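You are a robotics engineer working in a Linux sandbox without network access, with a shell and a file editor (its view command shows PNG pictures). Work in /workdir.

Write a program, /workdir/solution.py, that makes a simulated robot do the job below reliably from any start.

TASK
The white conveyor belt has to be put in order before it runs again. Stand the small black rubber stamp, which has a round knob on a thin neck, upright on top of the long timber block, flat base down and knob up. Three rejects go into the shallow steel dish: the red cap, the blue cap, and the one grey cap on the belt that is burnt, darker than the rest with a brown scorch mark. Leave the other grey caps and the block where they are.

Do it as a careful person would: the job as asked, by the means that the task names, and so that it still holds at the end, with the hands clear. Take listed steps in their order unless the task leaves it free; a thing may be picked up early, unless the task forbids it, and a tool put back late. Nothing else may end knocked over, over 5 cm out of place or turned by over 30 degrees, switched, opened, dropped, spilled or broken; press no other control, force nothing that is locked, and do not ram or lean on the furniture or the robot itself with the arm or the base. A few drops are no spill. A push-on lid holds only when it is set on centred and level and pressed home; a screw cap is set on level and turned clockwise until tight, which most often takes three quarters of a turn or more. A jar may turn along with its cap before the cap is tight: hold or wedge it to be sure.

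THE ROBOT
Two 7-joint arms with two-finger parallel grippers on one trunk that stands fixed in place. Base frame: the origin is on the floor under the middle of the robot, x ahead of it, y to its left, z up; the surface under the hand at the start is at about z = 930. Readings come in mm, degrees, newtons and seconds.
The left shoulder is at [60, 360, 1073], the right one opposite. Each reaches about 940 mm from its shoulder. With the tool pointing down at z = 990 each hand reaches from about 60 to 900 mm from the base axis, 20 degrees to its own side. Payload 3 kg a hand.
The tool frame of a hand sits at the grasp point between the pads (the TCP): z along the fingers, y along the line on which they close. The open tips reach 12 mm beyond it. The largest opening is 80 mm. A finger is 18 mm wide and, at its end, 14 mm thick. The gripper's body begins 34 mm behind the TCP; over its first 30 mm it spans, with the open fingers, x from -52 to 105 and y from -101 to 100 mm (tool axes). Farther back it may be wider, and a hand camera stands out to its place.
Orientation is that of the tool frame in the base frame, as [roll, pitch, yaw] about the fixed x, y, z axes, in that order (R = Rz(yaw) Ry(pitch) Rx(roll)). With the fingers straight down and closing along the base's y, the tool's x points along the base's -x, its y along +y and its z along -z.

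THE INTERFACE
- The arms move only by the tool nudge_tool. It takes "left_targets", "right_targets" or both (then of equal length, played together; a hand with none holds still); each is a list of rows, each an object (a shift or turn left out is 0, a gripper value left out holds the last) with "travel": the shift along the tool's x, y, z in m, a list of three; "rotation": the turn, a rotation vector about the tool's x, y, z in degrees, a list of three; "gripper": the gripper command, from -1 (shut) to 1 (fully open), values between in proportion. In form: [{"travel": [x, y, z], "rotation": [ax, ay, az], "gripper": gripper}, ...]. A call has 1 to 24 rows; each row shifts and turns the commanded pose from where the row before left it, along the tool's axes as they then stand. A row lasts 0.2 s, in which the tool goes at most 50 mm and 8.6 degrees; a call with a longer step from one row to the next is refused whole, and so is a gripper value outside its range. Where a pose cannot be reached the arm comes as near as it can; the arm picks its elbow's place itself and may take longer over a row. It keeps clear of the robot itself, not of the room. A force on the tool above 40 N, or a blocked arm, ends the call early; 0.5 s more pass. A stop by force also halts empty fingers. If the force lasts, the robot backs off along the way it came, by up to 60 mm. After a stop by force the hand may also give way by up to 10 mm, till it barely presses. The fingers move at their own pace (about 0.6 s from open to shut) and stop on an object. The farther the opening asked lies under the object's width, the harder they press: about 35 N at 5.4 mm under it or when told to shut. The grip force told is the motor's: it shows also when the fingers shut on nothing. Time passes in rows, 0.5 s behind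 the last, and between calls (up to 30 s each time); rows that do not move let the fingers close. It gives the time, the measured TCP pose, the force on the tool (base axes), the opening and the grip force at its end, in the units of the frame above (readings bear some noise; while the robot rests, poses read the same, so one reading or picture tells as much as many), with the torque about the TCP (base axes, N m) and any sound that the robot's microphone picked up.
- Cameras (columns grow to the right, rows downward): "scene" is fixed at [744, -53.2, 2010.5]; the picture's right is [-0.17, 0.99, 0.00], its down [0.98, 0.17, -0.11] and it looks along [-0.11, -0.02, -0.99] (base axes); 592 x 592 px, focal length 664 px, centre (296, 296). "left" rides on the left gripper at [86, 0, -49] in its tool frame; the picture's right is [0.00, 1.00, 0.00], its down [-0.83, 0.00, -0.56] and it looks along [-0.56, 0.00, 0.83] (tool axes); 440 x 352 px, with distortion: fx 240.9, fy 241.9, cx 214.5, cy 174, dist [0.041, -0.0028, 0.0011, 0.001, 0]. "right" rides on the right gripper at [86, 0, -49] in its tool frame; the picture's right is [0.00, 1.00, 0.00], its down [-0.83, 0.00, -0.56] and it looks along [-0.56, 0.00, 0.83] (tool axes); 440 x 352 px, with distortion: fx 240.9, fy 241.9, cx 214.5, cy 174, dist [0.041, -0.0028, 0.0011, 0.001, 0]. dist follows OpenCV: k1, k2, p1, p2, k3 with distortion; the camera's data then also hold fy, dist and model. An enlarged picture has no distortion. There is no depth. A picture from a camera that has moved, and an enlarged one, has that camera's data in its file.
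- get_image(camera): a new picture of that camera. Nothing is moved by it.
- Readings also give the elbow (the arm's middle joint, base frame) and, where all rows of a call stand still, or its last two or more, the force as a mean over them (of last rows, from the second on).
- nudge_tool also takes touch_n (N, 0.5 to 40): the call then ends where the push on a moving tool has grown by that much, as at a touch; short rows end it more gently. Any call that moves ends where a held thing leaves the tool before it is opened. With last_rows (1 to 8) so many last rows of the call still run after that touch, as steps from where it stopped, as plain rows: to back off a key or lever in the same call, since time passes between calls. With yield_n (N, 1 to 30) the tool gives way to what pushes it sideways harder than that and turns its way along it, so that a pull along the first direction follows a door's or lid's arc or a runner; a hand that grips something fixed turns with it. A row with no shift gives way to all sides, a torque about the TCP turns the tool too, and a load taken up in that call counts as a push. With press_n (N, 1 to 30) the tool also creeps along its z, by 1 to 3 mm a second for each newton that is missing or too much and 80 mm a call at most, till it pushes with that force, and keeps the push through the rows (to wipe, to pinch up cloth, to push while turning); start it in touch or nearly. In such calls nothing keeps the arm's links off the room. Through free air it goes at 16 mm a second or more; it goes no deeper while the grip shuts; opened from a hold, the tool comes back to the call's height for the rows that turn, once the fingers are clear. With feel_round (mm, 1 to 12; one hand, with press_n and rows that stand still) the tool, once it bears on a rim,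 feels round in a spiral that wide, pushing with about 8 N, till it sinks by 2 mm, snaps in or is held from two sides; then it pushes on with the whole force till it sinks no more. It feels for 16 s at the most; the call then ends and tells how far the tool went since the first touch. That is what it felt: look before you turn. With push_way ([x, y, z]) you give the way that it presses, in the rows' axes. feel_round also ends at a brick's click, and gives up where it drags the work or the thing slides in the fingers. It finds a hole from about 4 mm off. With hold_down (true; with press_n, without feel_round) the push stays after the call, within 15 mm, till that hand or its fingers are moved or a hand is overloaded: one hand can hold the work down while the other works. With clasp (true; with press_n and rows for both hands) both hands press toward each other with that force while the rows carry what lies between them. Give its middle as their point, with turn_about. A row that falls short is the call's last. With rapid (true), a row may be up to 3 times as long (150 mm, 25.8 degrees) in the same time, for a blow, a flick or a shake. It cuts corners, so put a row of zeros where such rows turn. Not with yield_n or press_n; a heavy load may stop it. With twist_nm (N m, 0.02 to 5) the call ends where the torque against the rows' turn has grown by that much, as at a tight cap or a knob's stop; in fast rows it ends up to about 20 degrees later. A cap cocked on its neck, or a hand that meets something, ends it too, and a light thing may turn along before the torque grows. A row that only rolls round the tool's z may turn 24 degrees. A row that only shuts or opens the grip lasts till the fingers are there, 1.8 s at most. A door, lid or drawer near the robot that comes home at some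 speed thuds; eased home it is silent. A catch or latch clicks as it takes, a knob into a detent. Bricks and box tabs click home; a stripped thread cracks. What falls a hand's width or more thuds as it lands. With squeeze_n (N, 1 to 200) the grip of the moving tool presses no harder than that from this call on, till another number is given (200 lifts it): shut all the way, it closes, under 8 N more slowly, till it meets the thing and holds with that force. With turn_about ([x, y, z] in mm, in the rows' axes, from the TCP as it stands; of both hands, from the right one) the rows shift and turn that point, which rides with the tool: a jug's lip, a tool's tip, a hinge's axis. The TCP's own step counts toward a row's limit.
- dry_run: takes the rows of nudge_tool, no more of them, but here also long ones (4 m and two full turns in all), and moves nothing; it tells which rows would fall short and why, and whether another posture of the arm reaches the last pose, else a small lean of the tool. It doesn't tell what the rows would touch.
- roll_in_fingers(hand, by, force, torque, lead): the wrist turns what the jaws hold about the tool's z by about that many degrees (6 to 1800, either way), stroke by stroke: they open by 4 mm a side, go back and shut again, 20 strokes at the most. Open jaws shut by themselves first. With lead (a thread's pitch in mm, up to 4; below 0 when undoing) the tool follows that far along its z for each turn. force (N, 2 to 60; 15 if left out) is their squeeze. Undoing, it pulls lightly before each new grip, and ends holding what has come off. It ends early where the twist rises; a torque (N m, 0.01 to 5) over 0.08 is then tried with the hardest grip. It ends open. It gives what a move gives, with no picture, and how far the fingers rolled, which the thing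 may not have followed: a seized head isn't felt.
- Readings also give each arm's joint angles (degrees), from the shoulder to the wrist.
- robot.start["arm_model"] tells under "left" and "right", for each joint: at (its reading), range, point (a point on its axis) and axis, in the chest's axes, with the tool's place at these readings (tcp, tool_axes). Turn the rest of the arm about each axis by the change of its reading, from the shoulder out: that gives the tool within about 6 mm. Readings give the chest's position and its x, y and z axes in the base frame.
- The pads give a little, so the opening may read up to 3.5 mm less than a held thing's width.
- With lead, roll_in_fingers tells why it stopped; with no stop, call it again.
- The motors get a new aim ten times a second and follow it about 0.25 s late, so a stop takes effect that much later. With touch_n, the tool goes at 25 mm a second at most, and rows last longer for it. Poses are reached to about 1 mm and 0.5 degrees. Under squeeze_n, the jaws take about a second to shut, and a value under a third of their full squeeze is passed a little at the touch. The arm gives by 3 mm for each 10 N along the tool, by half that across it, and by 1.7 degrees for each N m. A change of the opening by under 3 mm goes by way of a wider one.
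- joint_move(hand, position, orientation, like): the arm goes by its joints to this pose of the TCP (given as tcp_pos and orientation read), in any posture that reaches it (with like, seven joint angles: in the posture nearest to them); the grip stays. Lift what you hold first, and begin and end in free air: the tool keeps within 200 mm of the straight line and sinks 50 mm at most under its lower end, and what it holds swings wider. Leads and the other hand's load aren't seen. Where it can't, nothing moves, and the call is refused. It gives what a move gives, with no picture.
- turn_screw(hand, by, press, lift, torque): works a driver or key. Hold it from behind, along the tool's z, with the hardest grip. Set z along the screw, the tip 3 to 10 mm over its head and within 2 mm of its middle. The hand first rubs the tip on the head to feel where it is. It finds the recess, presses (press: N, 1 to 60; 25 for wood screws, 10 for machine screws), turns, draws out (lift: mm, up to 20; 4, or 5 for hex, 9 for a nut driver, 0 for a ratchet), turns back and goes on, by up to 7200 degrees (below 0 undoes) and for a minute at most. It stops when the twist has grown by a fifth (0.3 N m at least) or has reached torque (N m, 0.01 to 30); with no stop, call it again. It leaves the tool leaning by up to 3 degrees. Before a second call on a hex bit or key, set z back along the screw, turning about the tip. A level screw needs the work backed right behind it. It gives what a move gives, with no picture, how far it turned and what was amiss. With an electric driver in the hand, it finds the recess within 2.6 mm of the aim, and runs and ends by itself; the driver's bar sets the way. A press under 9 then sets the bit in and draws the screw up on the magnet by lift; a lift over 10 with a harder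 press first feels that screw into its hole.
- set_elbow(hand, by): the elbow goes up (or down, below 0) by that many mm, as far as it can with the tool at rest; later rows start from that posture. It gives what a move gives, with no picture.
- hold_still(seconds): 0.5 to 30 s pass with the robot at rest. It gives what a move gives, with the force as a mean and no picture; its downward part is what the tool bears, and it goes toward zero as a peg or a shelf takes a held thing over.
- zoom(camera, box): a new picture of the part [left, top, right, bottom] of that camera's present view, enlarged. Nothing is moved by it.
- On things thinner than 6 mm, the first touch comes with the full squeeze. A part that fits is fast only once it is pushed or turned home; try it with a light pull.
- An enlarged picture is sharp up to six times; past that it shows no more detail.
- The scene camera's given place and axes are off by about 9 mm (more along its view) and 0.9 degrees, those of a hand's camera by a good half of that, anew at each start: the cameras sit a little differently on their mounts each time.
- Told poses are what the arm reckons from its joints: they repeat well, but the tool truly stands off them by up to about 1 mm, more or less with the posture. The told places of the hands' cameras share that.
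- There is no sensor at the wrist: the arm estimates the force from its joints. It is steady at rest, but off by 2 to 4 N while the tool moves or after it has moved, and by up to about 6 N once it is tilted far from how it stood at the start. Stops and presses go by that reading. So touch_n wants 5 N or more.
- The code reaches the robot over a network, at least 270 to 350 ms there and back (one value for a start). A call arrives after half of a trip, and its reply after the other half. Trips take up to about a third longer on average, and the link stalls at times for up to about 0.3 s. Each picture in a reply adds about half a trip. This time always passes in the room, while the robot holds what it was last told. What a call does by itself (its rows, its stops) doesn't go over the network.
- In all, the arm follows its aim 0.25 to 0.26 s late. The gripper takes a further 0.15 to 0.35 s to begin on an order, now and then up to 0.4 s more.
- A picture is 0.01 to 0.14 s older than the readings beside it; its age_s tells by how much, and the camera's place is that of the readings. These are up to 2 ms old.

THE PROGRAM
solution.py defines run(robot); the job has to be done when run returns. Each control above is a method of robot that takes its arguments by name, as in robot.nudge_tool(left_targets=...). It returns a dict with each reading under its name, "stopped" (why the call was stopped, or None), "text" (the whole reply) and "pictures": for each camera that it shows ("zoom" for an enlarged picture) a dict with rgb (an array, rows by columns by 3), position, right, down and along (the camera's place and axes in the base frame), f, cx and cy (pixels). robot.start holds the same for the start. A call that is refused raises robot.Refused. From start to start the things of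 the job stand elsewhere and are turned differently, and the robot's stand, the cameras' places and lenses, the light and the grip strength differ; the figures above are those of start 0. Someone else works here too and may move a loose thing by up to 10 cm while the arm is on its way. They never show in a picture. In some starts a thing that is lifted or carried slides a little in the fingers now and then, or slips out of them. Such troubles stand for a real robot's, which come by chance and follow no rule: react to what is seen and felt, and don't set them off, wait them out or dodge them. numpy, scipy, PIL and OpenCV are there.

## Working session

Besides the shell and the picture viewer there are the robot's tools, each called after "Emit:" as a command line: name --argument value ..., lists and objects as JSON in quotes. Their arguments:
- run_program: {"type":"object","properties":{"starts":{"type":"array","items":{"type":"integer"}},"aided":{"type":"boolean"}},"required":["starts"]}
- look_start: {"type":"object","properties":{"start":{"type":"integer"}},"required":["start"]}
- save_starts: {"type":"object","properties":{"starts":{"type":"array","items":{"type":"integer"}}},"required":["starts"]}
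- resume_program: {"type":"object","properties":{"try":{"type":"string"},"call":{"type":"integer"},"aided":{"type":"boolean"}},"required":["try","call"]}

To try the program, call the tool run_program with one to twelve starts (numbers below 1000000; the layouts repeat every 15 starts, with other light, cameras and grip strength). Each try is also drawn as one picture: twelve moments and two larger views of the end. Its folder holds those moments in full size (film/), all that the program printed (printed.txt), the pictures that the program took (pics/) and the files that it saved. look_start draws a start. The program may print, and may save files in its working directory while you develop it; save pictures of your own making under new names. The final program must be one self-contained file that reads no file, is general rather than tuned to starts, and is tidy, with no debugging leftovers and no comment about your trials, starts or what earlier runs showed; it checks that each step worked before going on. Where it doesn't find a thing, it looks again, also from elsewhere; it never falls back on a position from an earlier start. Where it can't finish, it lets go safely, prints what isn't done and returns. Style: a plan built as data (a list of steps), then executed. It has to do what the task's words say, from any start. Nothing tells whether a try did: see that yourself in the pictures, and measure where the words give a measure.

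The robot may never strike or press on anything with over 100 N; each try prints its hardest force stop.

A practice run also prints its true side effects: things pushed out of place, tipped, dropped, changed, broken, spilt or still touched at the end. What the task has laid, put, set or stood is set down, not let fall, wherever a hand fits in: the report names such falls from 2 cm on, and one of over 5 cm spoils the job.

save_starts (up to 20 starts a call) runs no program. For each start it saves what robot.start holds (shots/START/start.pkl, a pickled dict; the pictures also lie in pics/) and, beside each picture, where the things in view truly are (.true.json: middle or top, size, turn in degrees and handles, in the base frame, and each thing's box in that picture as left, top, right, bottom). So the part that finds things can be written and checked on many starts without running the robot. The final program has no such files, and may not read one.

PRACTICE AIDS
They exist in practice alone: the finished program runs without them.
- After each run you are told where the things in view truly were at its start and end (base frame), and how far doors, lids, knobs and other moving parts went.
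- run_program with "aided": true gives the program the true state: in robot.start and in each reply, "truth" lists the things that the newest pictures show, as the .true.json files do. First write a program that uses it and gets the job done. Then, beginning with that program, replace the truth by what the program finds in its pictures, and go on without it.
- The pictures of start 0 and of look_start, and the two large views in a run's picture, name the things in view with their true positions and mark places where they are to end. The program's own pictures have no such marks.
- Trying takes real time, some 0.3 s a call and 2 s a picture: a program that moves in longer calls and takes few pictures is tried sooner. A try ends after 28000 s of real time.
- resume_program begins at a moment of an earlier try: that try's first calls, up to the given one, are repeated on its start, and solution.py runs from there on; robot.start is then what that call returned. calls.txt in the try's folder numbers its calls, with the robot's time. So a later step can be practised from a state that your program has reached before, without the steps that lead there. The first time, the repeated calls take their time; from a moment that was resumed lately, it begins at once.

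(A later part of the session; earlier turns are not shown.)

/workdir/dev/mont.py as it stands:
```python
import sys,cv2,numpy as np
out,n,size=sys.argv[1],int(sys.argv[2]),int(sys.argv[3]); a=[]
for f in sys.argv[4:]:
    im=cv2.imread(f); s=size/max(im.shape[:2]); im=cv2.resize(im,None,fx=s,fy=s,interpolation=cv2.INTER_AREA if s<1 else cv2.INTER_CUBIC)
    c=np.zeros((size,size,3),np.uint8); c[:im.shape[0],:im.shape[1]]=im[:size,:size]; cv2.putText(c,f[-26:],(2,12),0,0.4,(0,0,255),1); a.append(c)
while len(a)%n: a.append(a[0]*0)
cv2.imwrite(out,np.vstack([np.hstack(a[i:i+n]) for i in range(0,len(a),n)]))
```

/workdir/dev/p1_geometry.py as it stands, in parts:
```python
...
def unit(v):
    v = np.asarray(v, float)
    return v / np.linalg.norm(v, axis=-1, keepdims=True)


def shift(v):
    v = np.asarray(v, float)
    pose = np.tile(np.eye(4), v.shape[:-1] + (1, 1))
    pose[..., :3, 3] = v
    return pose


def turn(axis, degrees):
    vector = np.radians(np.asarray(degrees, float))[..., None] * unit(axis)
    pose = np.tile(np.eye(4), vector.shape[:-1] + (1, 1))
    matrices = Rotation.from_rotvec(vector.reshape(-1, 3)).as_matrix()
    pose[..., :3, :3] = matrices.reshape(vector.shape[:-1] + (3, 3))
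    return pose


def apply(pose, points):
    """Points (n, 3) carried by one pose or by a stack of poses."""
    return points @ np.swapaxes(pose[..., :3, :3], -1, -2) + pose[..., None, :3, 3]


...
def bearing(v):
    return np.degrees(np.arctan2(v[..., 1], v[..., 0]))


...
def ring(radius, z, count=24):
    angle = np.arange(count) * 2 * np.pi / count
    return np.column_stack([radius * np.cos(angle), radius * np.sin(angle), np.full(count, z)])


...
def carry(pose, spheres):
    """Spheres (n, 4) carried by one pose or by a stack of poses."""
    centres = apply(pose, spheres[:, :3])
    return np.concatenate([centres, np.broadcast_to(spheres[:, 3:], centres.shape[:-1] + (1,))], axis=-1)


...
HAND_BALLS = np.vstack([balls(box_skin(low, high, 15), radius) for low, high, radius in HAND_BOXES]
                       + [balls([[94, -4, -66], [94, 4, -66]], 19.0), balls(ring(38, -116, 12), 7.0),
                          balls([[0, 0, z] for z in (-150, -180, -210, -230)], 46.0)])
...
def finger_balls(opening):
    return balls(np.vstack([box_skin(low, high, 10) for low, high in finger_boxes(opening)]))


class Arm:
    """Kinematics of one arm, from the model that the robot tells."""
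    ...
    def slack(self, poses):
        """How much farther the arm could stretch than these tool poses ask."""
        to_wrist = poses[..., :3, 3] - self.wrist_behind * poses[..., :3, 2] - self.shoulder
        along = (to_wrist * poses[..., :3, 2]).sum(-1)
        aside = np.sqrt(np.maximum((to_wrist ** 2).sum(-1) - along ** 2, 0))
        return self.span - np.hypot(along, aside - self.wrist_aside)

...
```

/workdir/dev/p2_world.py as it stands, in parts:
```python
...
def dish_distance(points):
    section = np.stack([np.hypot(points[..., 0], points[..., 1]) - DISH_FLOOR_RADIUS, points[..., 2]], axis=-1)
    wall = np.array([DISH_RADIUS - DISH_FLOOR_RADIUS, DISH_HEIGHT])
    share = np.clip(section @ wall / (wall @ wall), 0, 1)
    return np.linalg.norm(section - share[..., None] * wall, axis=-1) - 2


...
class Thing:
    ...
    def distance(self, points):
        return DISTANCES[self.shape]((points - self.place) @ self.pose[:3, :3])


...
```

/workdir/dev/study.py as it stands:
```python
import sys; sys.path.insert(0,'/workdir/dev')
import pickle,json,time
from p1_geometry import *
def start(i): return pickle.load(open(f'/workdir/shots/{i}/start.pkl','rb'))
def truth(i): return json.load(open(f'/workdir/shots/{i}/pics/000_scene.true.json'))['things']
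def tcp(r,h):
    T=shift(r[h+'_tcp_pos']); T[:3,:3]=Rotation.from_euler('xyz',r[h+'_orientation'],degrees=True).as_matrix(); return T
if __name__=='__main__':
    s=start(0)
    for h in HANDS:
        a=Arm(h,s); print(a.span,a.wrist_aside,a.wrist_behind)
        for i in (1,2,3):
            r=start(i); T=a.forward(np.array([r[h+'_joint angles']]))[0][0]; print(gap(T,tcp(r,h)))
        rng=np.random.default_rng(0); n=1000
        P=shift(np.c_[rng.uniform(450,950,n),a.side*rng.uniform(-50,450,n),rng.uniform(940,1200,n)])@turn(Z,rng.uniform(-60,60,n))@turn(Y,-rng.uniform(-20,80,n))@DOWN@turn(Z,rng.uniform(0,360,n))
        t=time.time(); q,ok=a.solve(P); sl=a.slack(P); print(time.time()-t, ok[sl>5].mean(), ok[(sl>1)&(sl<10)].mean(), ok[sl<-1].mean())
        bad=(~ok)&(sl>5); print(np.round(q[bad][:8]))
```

Emit:
run_program --starts '[0,3]'

```text
start 0: the program ran to its end; ended at 320 s after 157 calls; force stops 0; side effects: none; picture: runs/010_start0/film.png
truly, at the start (base frame, mm): rubber stamp middle [769.0, 129.0, 945.0], turned -171.0 degrees; tall timber block middle [785.0, 34.0, 975.0], turned -171.0 degrees; moulded cap middle [697.0, -118.0, 941.0], turned 37.0 degrees; steel parts dish middle [472.0, -367.0, 951.0], turned 146.0 degrees; moulded cap middle [548.0, 214.0, 941.0], turned -95.0 degrees; burnt cap middle [717.0, -283.0, 942.0], turned 150.0 degrees; moulded cap middle [713.0, -377.0, 942.0], turned 170.0 degrees
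truly, at the end (base frame, mm): rubber stamp middle [785.0, 35.0, 1059.0], turned 180.0 degrees; tall timber block middle [785.0, 34.0, 975.0], turned -171.0 degrees; moulded cap middle [503.0, -366.0, 955.0], turned -22.0 degrees; steel parts dish middle [472.0, -367.0, 951.0], turned 146.0 degrees; moulded cap middle [455.0, -338.0, 955.0], turned -153.0 degrees; burnt cap middle [456.0, -393.0, 956.0], turned -149.0 degrees
truly, parts that move: conveyor emergency stop slides from 0 (shut) to 8 (open) mm: 0 at the start, 0 to 0 on the way, 0 at the end
move stamp left block 0.8825104686855747
gripped stamp 28.8 (np.float64(0.2589046533456968), np.float64(0.35982938978359846))
stand the stamp on the block: the left arm finds no way to its goal
set down stamp stopped in row 11 (left hand): the force on the tool changed by as much as was asked; the commanded pose now lies on the row's line, as far along as the tool got [0.34386116 0.6630772  0.2       ] [-0.4, -0.3, 0.4] 28.8
move stamp right block 0.26956147030913324
gripped stamp 28.8 (np.float64(0.5557385053415622), np.float64(0.1428612267439441))
goal not seen
set down stamp stopped in row 11 (right hand): the force on the tool changed by as much as was asked; the commanded pose now lies on the row's line, as far along as the tool got [ 0.07781733 -0.30097518  0.9379569 ] [-2.2, -1.8, 0.3] 28.8
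move red cap right dish 0.9738137191421141
gripped red cap 38.7 (np.float64(0.3564831512685931), np.float64(0.3647115214972397))
goal moved (np.float64(0.4400533658132719), np.float64(0.0))
set down red cap stopped in row 10 (right hand): the force on the tool changed by as much as was asked; the commanded pose now lies on the row's line, as far along as the tool got [ 1.01779849 -0.03245435 -1.5       ] [-0.7, 0.6, 0.9] 38.5
move blue cap right dish 1.068138317951445
gripped blue cap 38.3 (np.float64(0.7401268067974092), np.float64(0.31707408123340175))
goal moved (np.float64(1.7760302048603862), np.float64(0.0))
set down blue cap stopped in row 12 (right hand): the force on the tool changed by as much as was asked; the commanded pose now lies on the row's line, as far along as the tool got [ 0.06119518 -0.30670247 -1.6       ] [-1.6, -0.3, 1.0] 38.3
move burnt cap right dish 0.9561533204700038
gripped burnt cap 38.3 (np.float64(0.20448797550406442), np.float64(0.31622772989364856))
goal moved (np.float64(0.9116049107065464), np.float64(0.0))
set down burnt cap stopped in row 12 (right hand): the force on the tool changed by as much as was asked; the commanded pose now lies on the row's line, as far along as the tool got [ 1.1221269  -0.58221805 -1.4       ] [-1.4, 0.1, -1.0] 38.3
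All done.

start 3: the program ran to its end; ended at 275 s after 135 calls; force stops 0; side effects: none; picture: runs/010_start3/film.png
truly, at the start (base frame, mm): rubber stamp middle [758.0, -36.0, 945.0], turned -62.0 degrees; tall timber block middle [843.0, 10.0, 975.0], turned -62.0 degrees; moulded cap middle [567.0, -153.0, 941.0], turned -78.0 degrees; steel parts dish middle [510.0, -337.0, 951.0], turned -50.0 degrees; moulded cap middle [475.0, 155.0, 941.0], turned -75.0 degrees; burnt cap middle [717.0, -283.0, 942.0], turned 150.0 degrees; moulded cap middle [713.0, -377.0, 942.0], turned 170.0 degrees
truly, at the end (base frame, mm): rubber stamp middle [844.0, 10.0, 1059.0], turned 98.0 degrees; tall timber block middle [843.0, 10.0, 975.0], turned -62.0 degrees; moulded cap middle [542.0, -339.0, 955.0], turned -97.0 degrees; steel parts dish middle [510.0, -337.0, 951.0], turned -50.0 degrees; moulded cap middle [494.0, -365.0, 955.0], turned -96.0 degrees; burnt cap middle [496.0, -313.0, 956.0], turned 91.0 degrees
truly, parts that move: conveyor emergency stop slides from 0 (shut) to 8 (open) mm: 0 at the start, 0 to 0 on the way, 0 at the end
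move stamp right block 0.5002371127595994
gripped stamp 29.2 (np.float64(0.44163796719549225), np.float64(0.252640870275083))
goal not seen
set down stamp stopped in row 11 (right hand): the force on the tool changed by as much as was asked; the commanded pose now lies on the row's line, as far along as the tool got [ 0.18465154 -0.12678759  1.11712979] [4.3, -0.3, -0.1] 29.2
move red cap right dish 0.6940136094996654
gripped red cap 39.1 (np.float64(0.9549354726485847), np.float64(0.08305459872111987))
goal moved (np.float64(1.419194588563833), np.float64(0.0))
set down red cap stopped in row 13 (right hand): the force on the tool changed by as much as was asked; the commanded pose now lies on the row's line, as far along as the tool got [ 0.01869344  0.21111282 -1.5       ] [2.6, -1.0, 0.0] 39.1
move blue cap right dish 0.706336272702728
gripped blue cap 39.1 (np.float64(0.8349813688563079), np.float64(0.4462940273654903))
goal moved (np.float64(1.6473136594370135), np.float64(0.0))
set down blue cap stopped in row 12 (right hand): the force on the tool changed by as much as was asked; the commanded pose now lies on the row's line, as far along as the tool got [-0.33651712  0.48177725 -1.6       ] [1.4, -1.6, 0.1] 39.1
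move burnt cap right dish 0.7149082664717001
gripped burnt cap 38.9 (np.float64(0.6450586294143222), np.float64(0.199999999999993))
goal moved (np.float64(2.4856985957755486), np.float64(0.0))
set down burnt cap stopped in row 10 (right hand): the force on the tool changed by as much as was asked; the commanded pose now lies on the row's line, as far along as the tool got [ 0.18085831  0.08841941 -1.5       ] [4.0, -0.1, 0.3] 38.9
All done.
```

```bash
cd /workdir; ls runs | tail -5; cat runs/010_start0/calls.txt | cut -c1-170 | sed -n 25,90p
```

```text
007_start7
008_start5
009_start5
010_start0
010_start3
25 69.0 s joint_move
26 69.4 s get_image
27 70.0 s zoom
28 70.7 s zoom
29 71.3 s zoom
30 71.9 s zoom
31 72.7 s zoom
32 78.8 s nudge_tool
33 82.6 s joint_move
34 84.7 s nudge_tool
35 85.1 s get_image
36 86.8 s nudge_tool
37 88.9 s nudge_tool
38 91.6 s nudge_tool
39 93.2 s nudge_tool
40 96.0 s dry_run
41 98.1 s nudge_tool
42 101.1 s nudge_tool
43 102.1 s dry_run
44 106.8 s nudge_tool
45 108.6 s nudge_tool
46 111.8 s nudge_tool
47 113.7 s nudge_tool
48 115.4 s nudge_tool
49 116.5 s nudge_tool
50 118.2 s nudge_tool
51 119.5 s nudge_tool
52 125.5 s nudge_tool
53 127.4 s nudge_tool
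54 129.9 s joint_move
55 133.4 s joint_move
56 135.3 s nudge_tool
57 135.7 s get_image
58 137.4 s nudge_tool
59 139.5 s nudge_tool
60 141.4 s nudge_tool
61 143.1 s nudge_tool
62 146.0 s dry_run
63 147.5 s nudge_tool
64 151.6 s nudge_tool
65 152.0 s get_image
66 152.7 s dry_run
67 154.1 s nudge_tool
68 155.8 s nudge_tool
69 158.8 s nudge_tool
70 160.8 s nudge_tool
71 162.5 s nudge_tool
72 163.6 s nudge_tool
73 164.2 s get_image
74 166.0 s nudge_tool
75 169.3 s joint_move
76 173.6 s joint_move
77 174.0 s get_image
78 179.9 s nudge_tool
79 184.2 s joint_move
80 187.3 s joint_move
81 189.2 s nudge_tool
82 189.7 s get_image
83 191.0 s nudge_tool
84 193.5 s nudge_tool
85 195.4 s nudge_tool
86 197.1 s nudge_tool
87 198.0 s dry_run
88 201.3 s nudge_tool
89 201.7 s get_image
90 202.4 s dry_run
```

View /workdir/runs/010_start0/film.png

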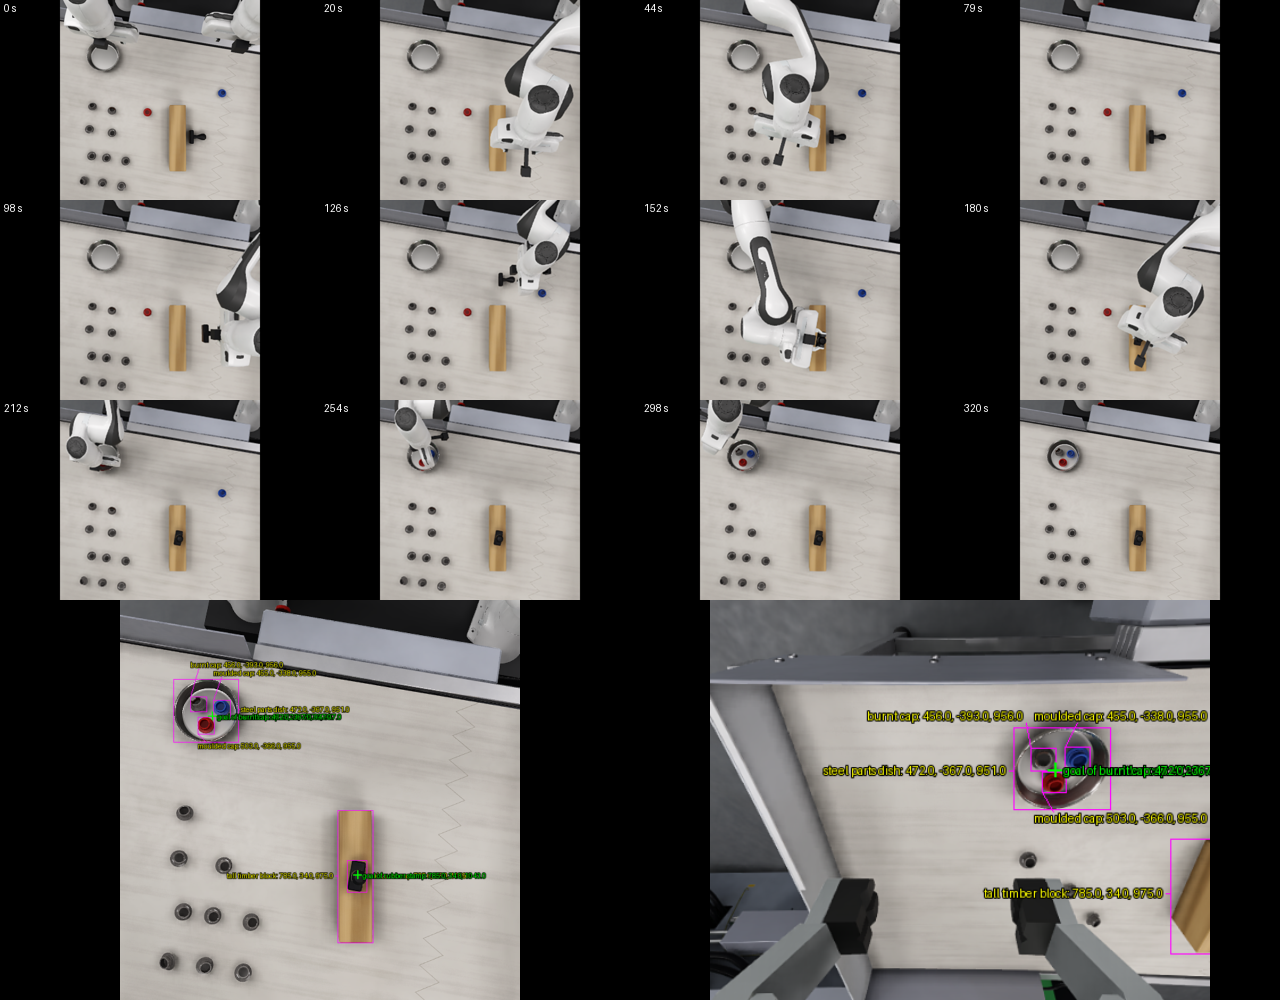

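```bash
cd /workdir; ls runs/010_start0/pics | grep png | tr '\n' ' '; python3 dev/mont.py /tmp/d.png 5 380 $(ls runs/010_start0/pics/*.png | tail -21)
```

```text
000_left.png 000_right.png 000_scene.png 003_scene.png 005_left.png 008_left.png 010_left.png 013_left.png 015_left.png 019_right.png 022_right.png 024_right.png 027_right.png 029_right.png 032_scene.png 033_zoom.png 034_zoom.png 035_zoom.png 036_zoom.png 037_zoom.png 043_left.png 073_right.png 083_right.png 092_right.png 097_left.png 103_right.png 112_right.png 121_right.png 127_right.png 135_right.png 143_right.png 149_right.png 157_right.png 166_right.png 170_right.png 175_right.png 178_scene.png 180_left.png 182_left.png 184_left.png 
```

View /tmp/d.png

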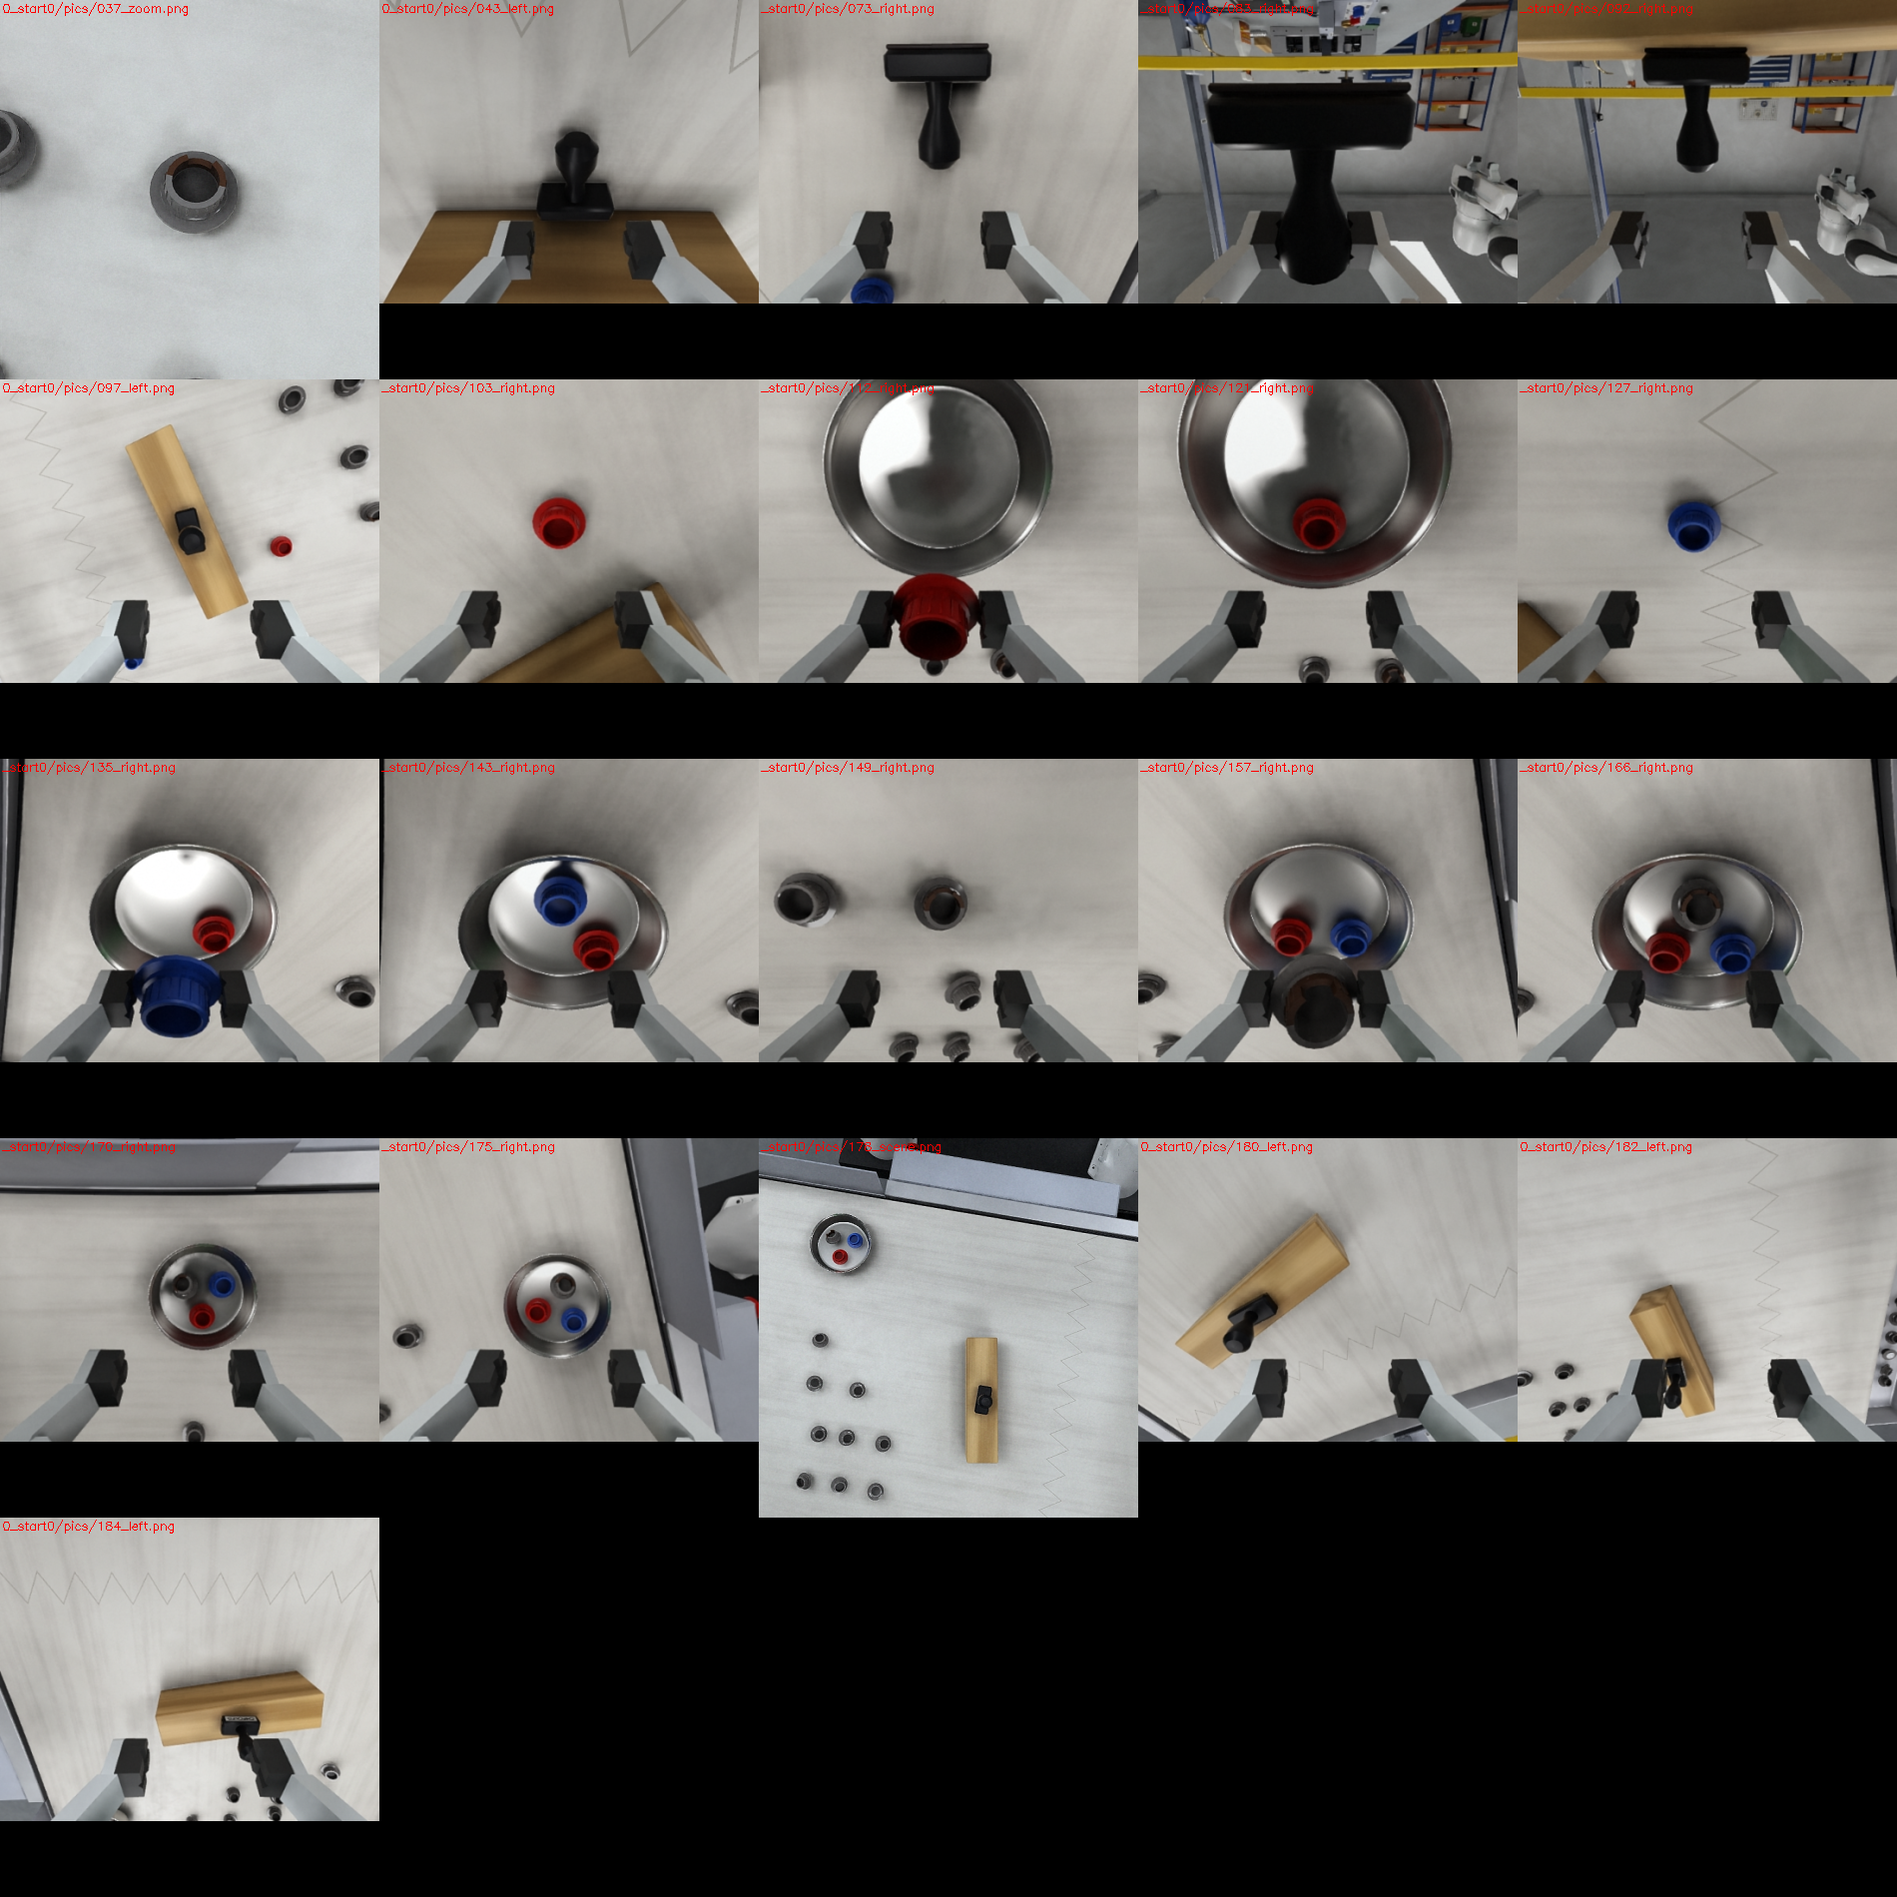

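```bash
cd /workdir/dev; cat > /tmp/d.py <<'EOF'
import sys; sys.path.insert(0,'/workdir/dev')
from ptest import *
from scipy.optimize import differential_evolution
for i in map(int,sys.argv[1:]):
    Tb,Ts=bs(i); arm=Arm('left',start(i)); S=Thing('stamp',Ts); B=Thing('block',Tb)
    print(i,'block',Tb[:2,3],'axis %.0f'%bearing(Tb[:3,0]),'stamp base',Ts[:2,3].round(),'axis %.0f'%bearing(Ts[:3,2]),'outward %.0f'%bearing(Ts[:3,3]-arm.shoulder),'dist base %.0f knob %.0f'%(np.linalg.norm((Ts[:3,3]-arm.shoulder)[:2]),np.linalg.norm((Ts[:3,3]+63*Ts[:3,2]-arm.shoulder)[:2])),'block ends',[round(np.linalg.norm((Tb[:3,3]+s*140*Tb[:3,0]-arm.shoulder)[:2])) for s in (1,-1)])
    for op in (0,80):
      F=finger_balls(op); H=np.vstack([HAND_BALLS[::2],F])
      def parts(v):
        T=shift(Ts[:3,3]+v[:3].T)@turn(Z,bearing(Ts[:3,3]-arm.shoulder)+v[3])@turn(Y,-v[4])@turn(Y,180)@turn(Z,v[5])
        P=carry(T,H); cb=(B.distance(P[...,:3])-P[...,3]).min(1); cz=(P[...,2]-P[...,3]).min(1)-930
        return arm.slack(T),cb,cz,S.distance(apply(T,F[:,:3])).min(1)
      def f(v):
        v=v if v.ndim==2 else v[:,None]; sl,cb,cz,ds=parts(v)
        return -sl+5*(np.maximum(2-cb,0)+np.maximum(2-cz,0)+np.maximum(ds+4,0))
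      r=differential_evolution(f,[(-100,100),(-100,100),(-10,50),(-70,70),(0,90),(-180,180)],vectorized=True,updating='deferred',popsize=14,maxiter=160,seed=1,polish=False)
      print('   opening',op,np.round(r.x),'slack,block,belt,stamp',np.round([p[0] for p in parts(r.x[:,None])]),flush=True)
EOF
(python3 /tmp/d.py 1 5 > /tmp/a.txt & python3 /tmp/d.py 10 13 > /tmp/b.txt; wait); cat /tmp/a.txt /tmp/b.txt
```

```text
1 block [921. 172.] axis 41 stamp base [959. 128.] axis -49 outward -14 dist base 929 knob 981 block ends [972, 806]
   opening 0 [  24.  -65.   15.   20.   47. -148.] slack,block,belt,stamp [-47.   2.  11.  -4.]
   opening 80 [   2.  -92.   23.  -18.   42. -178.] slack,block,belt,stamp [-38.   2.  22.  -4.]
5 block [907. 190.] axis 64 stamp base [959. 164.] axis -26 outward -12 dist base 920 knob 981 block ends [909, 839]
   opening 0 [  55.  -47.   23.   -6.   42. -170.] slack,block,belt,stamp [-62.   2.  21.  -4.]
   opening 80 [  74.   -6.   33.   25.   49. -144.] slack,block,belt,stamp [-69.   2.  10.  -4.]
10 block [921. 113.] axis 56 stamp base [969.  81.] axis -34 outward -17 dist base 950 knob 1011 block ends [948, 863]
   opening 0 [  47.  -57.   21.    5.   42. -158.] slack,block,belt,stamp [-91.   2.  18.  -4.]
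   opening 80 [  59.  -27.   50.   39.   61. -120.] slack,block,belt,stamp [-94.   2.   5.  -5.]
13 block [785.  73.] axis 91 stamp base [843.  73.] axis 1 outward -20 dist base 834 knob 893 block ends [737, 843]
   opening 0 [ 69.  23.  20.  -4.  42. 156.] slack,block,belt,stamp [30.  2. 17. -4.]
   opening 80 [ 71.  57.  25.   6.  43. 180.] slack,block,belt,stamp [41.  2. 25. -4.]
```

```bash
cd /workdir/dev; cat > rs3.py <<'EOF'
from ptest import *
from scipy.optimize import differential_evolution
DISH=np.vstack([ring(75,42,60),ring(70.5,28,60),ring(66.5,14,60),ring(63,0,60),ring(40,0,24)])
w=unit([11,0,42]); nrm=np.array([w[2],0,-w[0]])
def edge(side,delta=5):
    G=np.eye(4); G[:3,1]=side*w; G[:3,2]=-nrm; G[:3,0]=np.cross(side*w,-nrm); G[:3,3]=np.array([68.5,0,21])+delta*nrm; return G
def wall(side):
    G=np.eye(4); G[:3,1]=side*nrm; G[:3,2]=-w; G[:3,0]=np.cross(side*nrm,-w); G[:3,3]=np.array([74,0,42])-7*w; return G
for i in map(int,sys.argv[1:]):
    Tb,Ts=bs(i); arm=Arm('left',start(i)); S=Thing('stamp',Ts); B=Thing('block',Tb)
    d=Tb[:3,0]*-np.sign(Tb[:3,0]@(Ts[:3,3]-arm.shoulder)); n=np.cross(Z,d); c=Ts[:3,3]+26*Ts[:3,2]
    for kind,side in (('edge',1),('edge',-1),('wall',1),('wall',-1)):
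      H=np.vstack([HAND_BALLS[::2],finger_balls(43 if kind=='edge' else 3)[::2]])
      def parts(v):
        G=edge(side)@turn(Y,0*v[5]) if kind=='edge' else wall(side)@turn(Y,v[5])
        T=turn(Z,bearing(c-arm.shoulder)+v[0])@turn(Y,-v[1])@turn(Y,180)@turn(Z,v[2]); Dp=T@np.linalg.inv(G); P=apply(Dp,DISH)
        mid=P.mean(1); off=c+np.outer(v[3],d)+np.outer(v[4],n)-mid; off[:,2]=933-P[...,2].min(1); P=P+off[:,None]; T[:,:3,3]=off
        Hh=carry(T,H); ch=np.minimum(B.distance(Hh[...,:3]),np.minimum(Hh[...,2]-930,S.distance(Hh[...,:3])))-Hh[...,3]
        own=(dish_distance(apply(G,HAND_BALLS[::2,:3]))-HAND_BALLS[::2,3]).min(1)
        low=P[...,2]<930+24; a=(P-c)@n; f=(P-c)@d
        cover=np.minimum(np.where(low,a,-99).max(1),np.where(low,-a,-99).max(1))
        front=[np.where(low&(abs(a-k)<9)&(f<0),f,-200).max(1) for k in (-16,16)]
        return arm.slack(T),B.distance(P).min(1),ch.min(1),S.distance(P).min(1),own,cover,np.degrees(np.arctan((front[1]-front[0])/32)),np.minimum(*front)
      def f(v):
        v=v if v.ndim==2 else v[:,None]; sl,cb,ch,cs,own,cover,slope,fr=parts(v)
        return -sl+5*sum(np.maximum(m-x,0) for m,x in ((4,cb),(4,ch),(4,cs),(3,own),(20,cover),(-30,-abs(slope)),(-70,fr)))
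      r=differential_evolution(f,[(-80,80),(0,110),(-180,180),(-110,50),(-70,70),(-60,60)],vectorized=True,updating='deferred',popsize=20,maxiter=170,seed=1,polish=False)
      print(i,kind,side,np.round(r.x),'slack,block,hand,stamp,own,cover,slope,front',np.round([p[0] for p in parts(r.x[:,None])]),flush=True)
EOF
(python3 rs3.py 1 5 > /tmp/a.txt & python3 rs3.py 10 13 > /tmp/b.txt; wait); cat /tmp/a.txt /tmp/b.txt
```

```text
1 edge 1 [ -15.   56. -156.  -42.   21.   60.] slack,block,hand,stamp,own,cover,slope,front [ 10.   4.   4.   4.  50.  30. -27. -56.]
1 edge -1 [  17.   62. -178.  -62.   29.    4.] slack,block,hand,stamp,own,cover,slope,front [ -3.   4.   4.   4.  50.  20.  30. -47.]
1 wall 1 [-29.  46. 162.  36.   3. -39.] slack,block,hand,stamp,own,cover,slope,front [33. 26.  4. -3. 20. 21.  6. -4.]
1 wall -1 [-41.  48. -13.  37.   3.  44.] slack,block,hand,stamp,own,cover,slope,front [38. 13.  2. -4. 15. 25. -2. -2.]
5 edge 1 [   0.   59. -162.  -48.   21.   53.] slack,block,hand,stamp,own,cover,slope,front [ 29.   4.   4.   4.  50.  30. -26. -54.]
5 edge -1 [ -5.  64.  12. -54.  21.  35.] slack,block,hand,stamp,own,cover,slope,front [ 32.   4.   4.   4.  50.  25. -28. -53.]
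5 wall 1 [-20.  46. 162. -86.  -3. -39.] slack,block,hand,stamp,own,cover,slope,front [  1.  10.   4.   4.  21.  20.  -9. -50.]
5 wall -1 [  41.   65. -145.  -58.   30.  -17.] slack,block,hand,stamp,own,cover,slope,front [-11.   4.   4.   4.  33.  24.  28. -52.]
10 edge 1 [  -2.   59. -161.  -47.   21.    4.] slack,block,hand,stamp,own,cover,slope,front [ -3.   4.   4.   4.  50.  30. -26. -55.]
10 edge -1 [ -7.  64.  13. -53.  21.  55.] slack,block,hand,stamp,own,cover,slope,front [ -1.   4.   4.   4.  50.  25. -25. -53.]
10 wall 1 [-22.  46. 162. -86.  -4. -43.] slack,block,hand,stamp,own,cover,slope,front [-34.  12.   4.   4.  18.  20. -21. -57.]
10 wall -1 [  42.   64. -145.  -52.   31.  -24.] slack,block,hand,stamp,own,cover,slope,front [-44.   4.   4.   5.  30.  24.  27. -53.]
13 edge 1 [ 11.  63. -14. -54. -21. -32.] slack,block,hand,stamp,own,cover,slope,front [113.   4.   4.   4.  50.  26.  25. -53.]
13 edge -1 [ -12.   61. -164.  -87.  -10.   -4.] slack,block,hand,stamp,own,cover,slope,front [ 97.   6.   4.   4.  50.  24. -27. -53.]
13 wall 1 [-41.  67. 142. -47. -32. -22.] slack,block,hand,stamp,own,cover,slope,front [ 74.   4.   4.   4.  31.  21. -30. -48.]
13 wall -1 [  32.   63. -152.  -62.  -36.   23.] slack,block,hand,stamp,own,cover,slope,front [ 53.  12.   4.   4.  30.  27.  20. -58.]
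```

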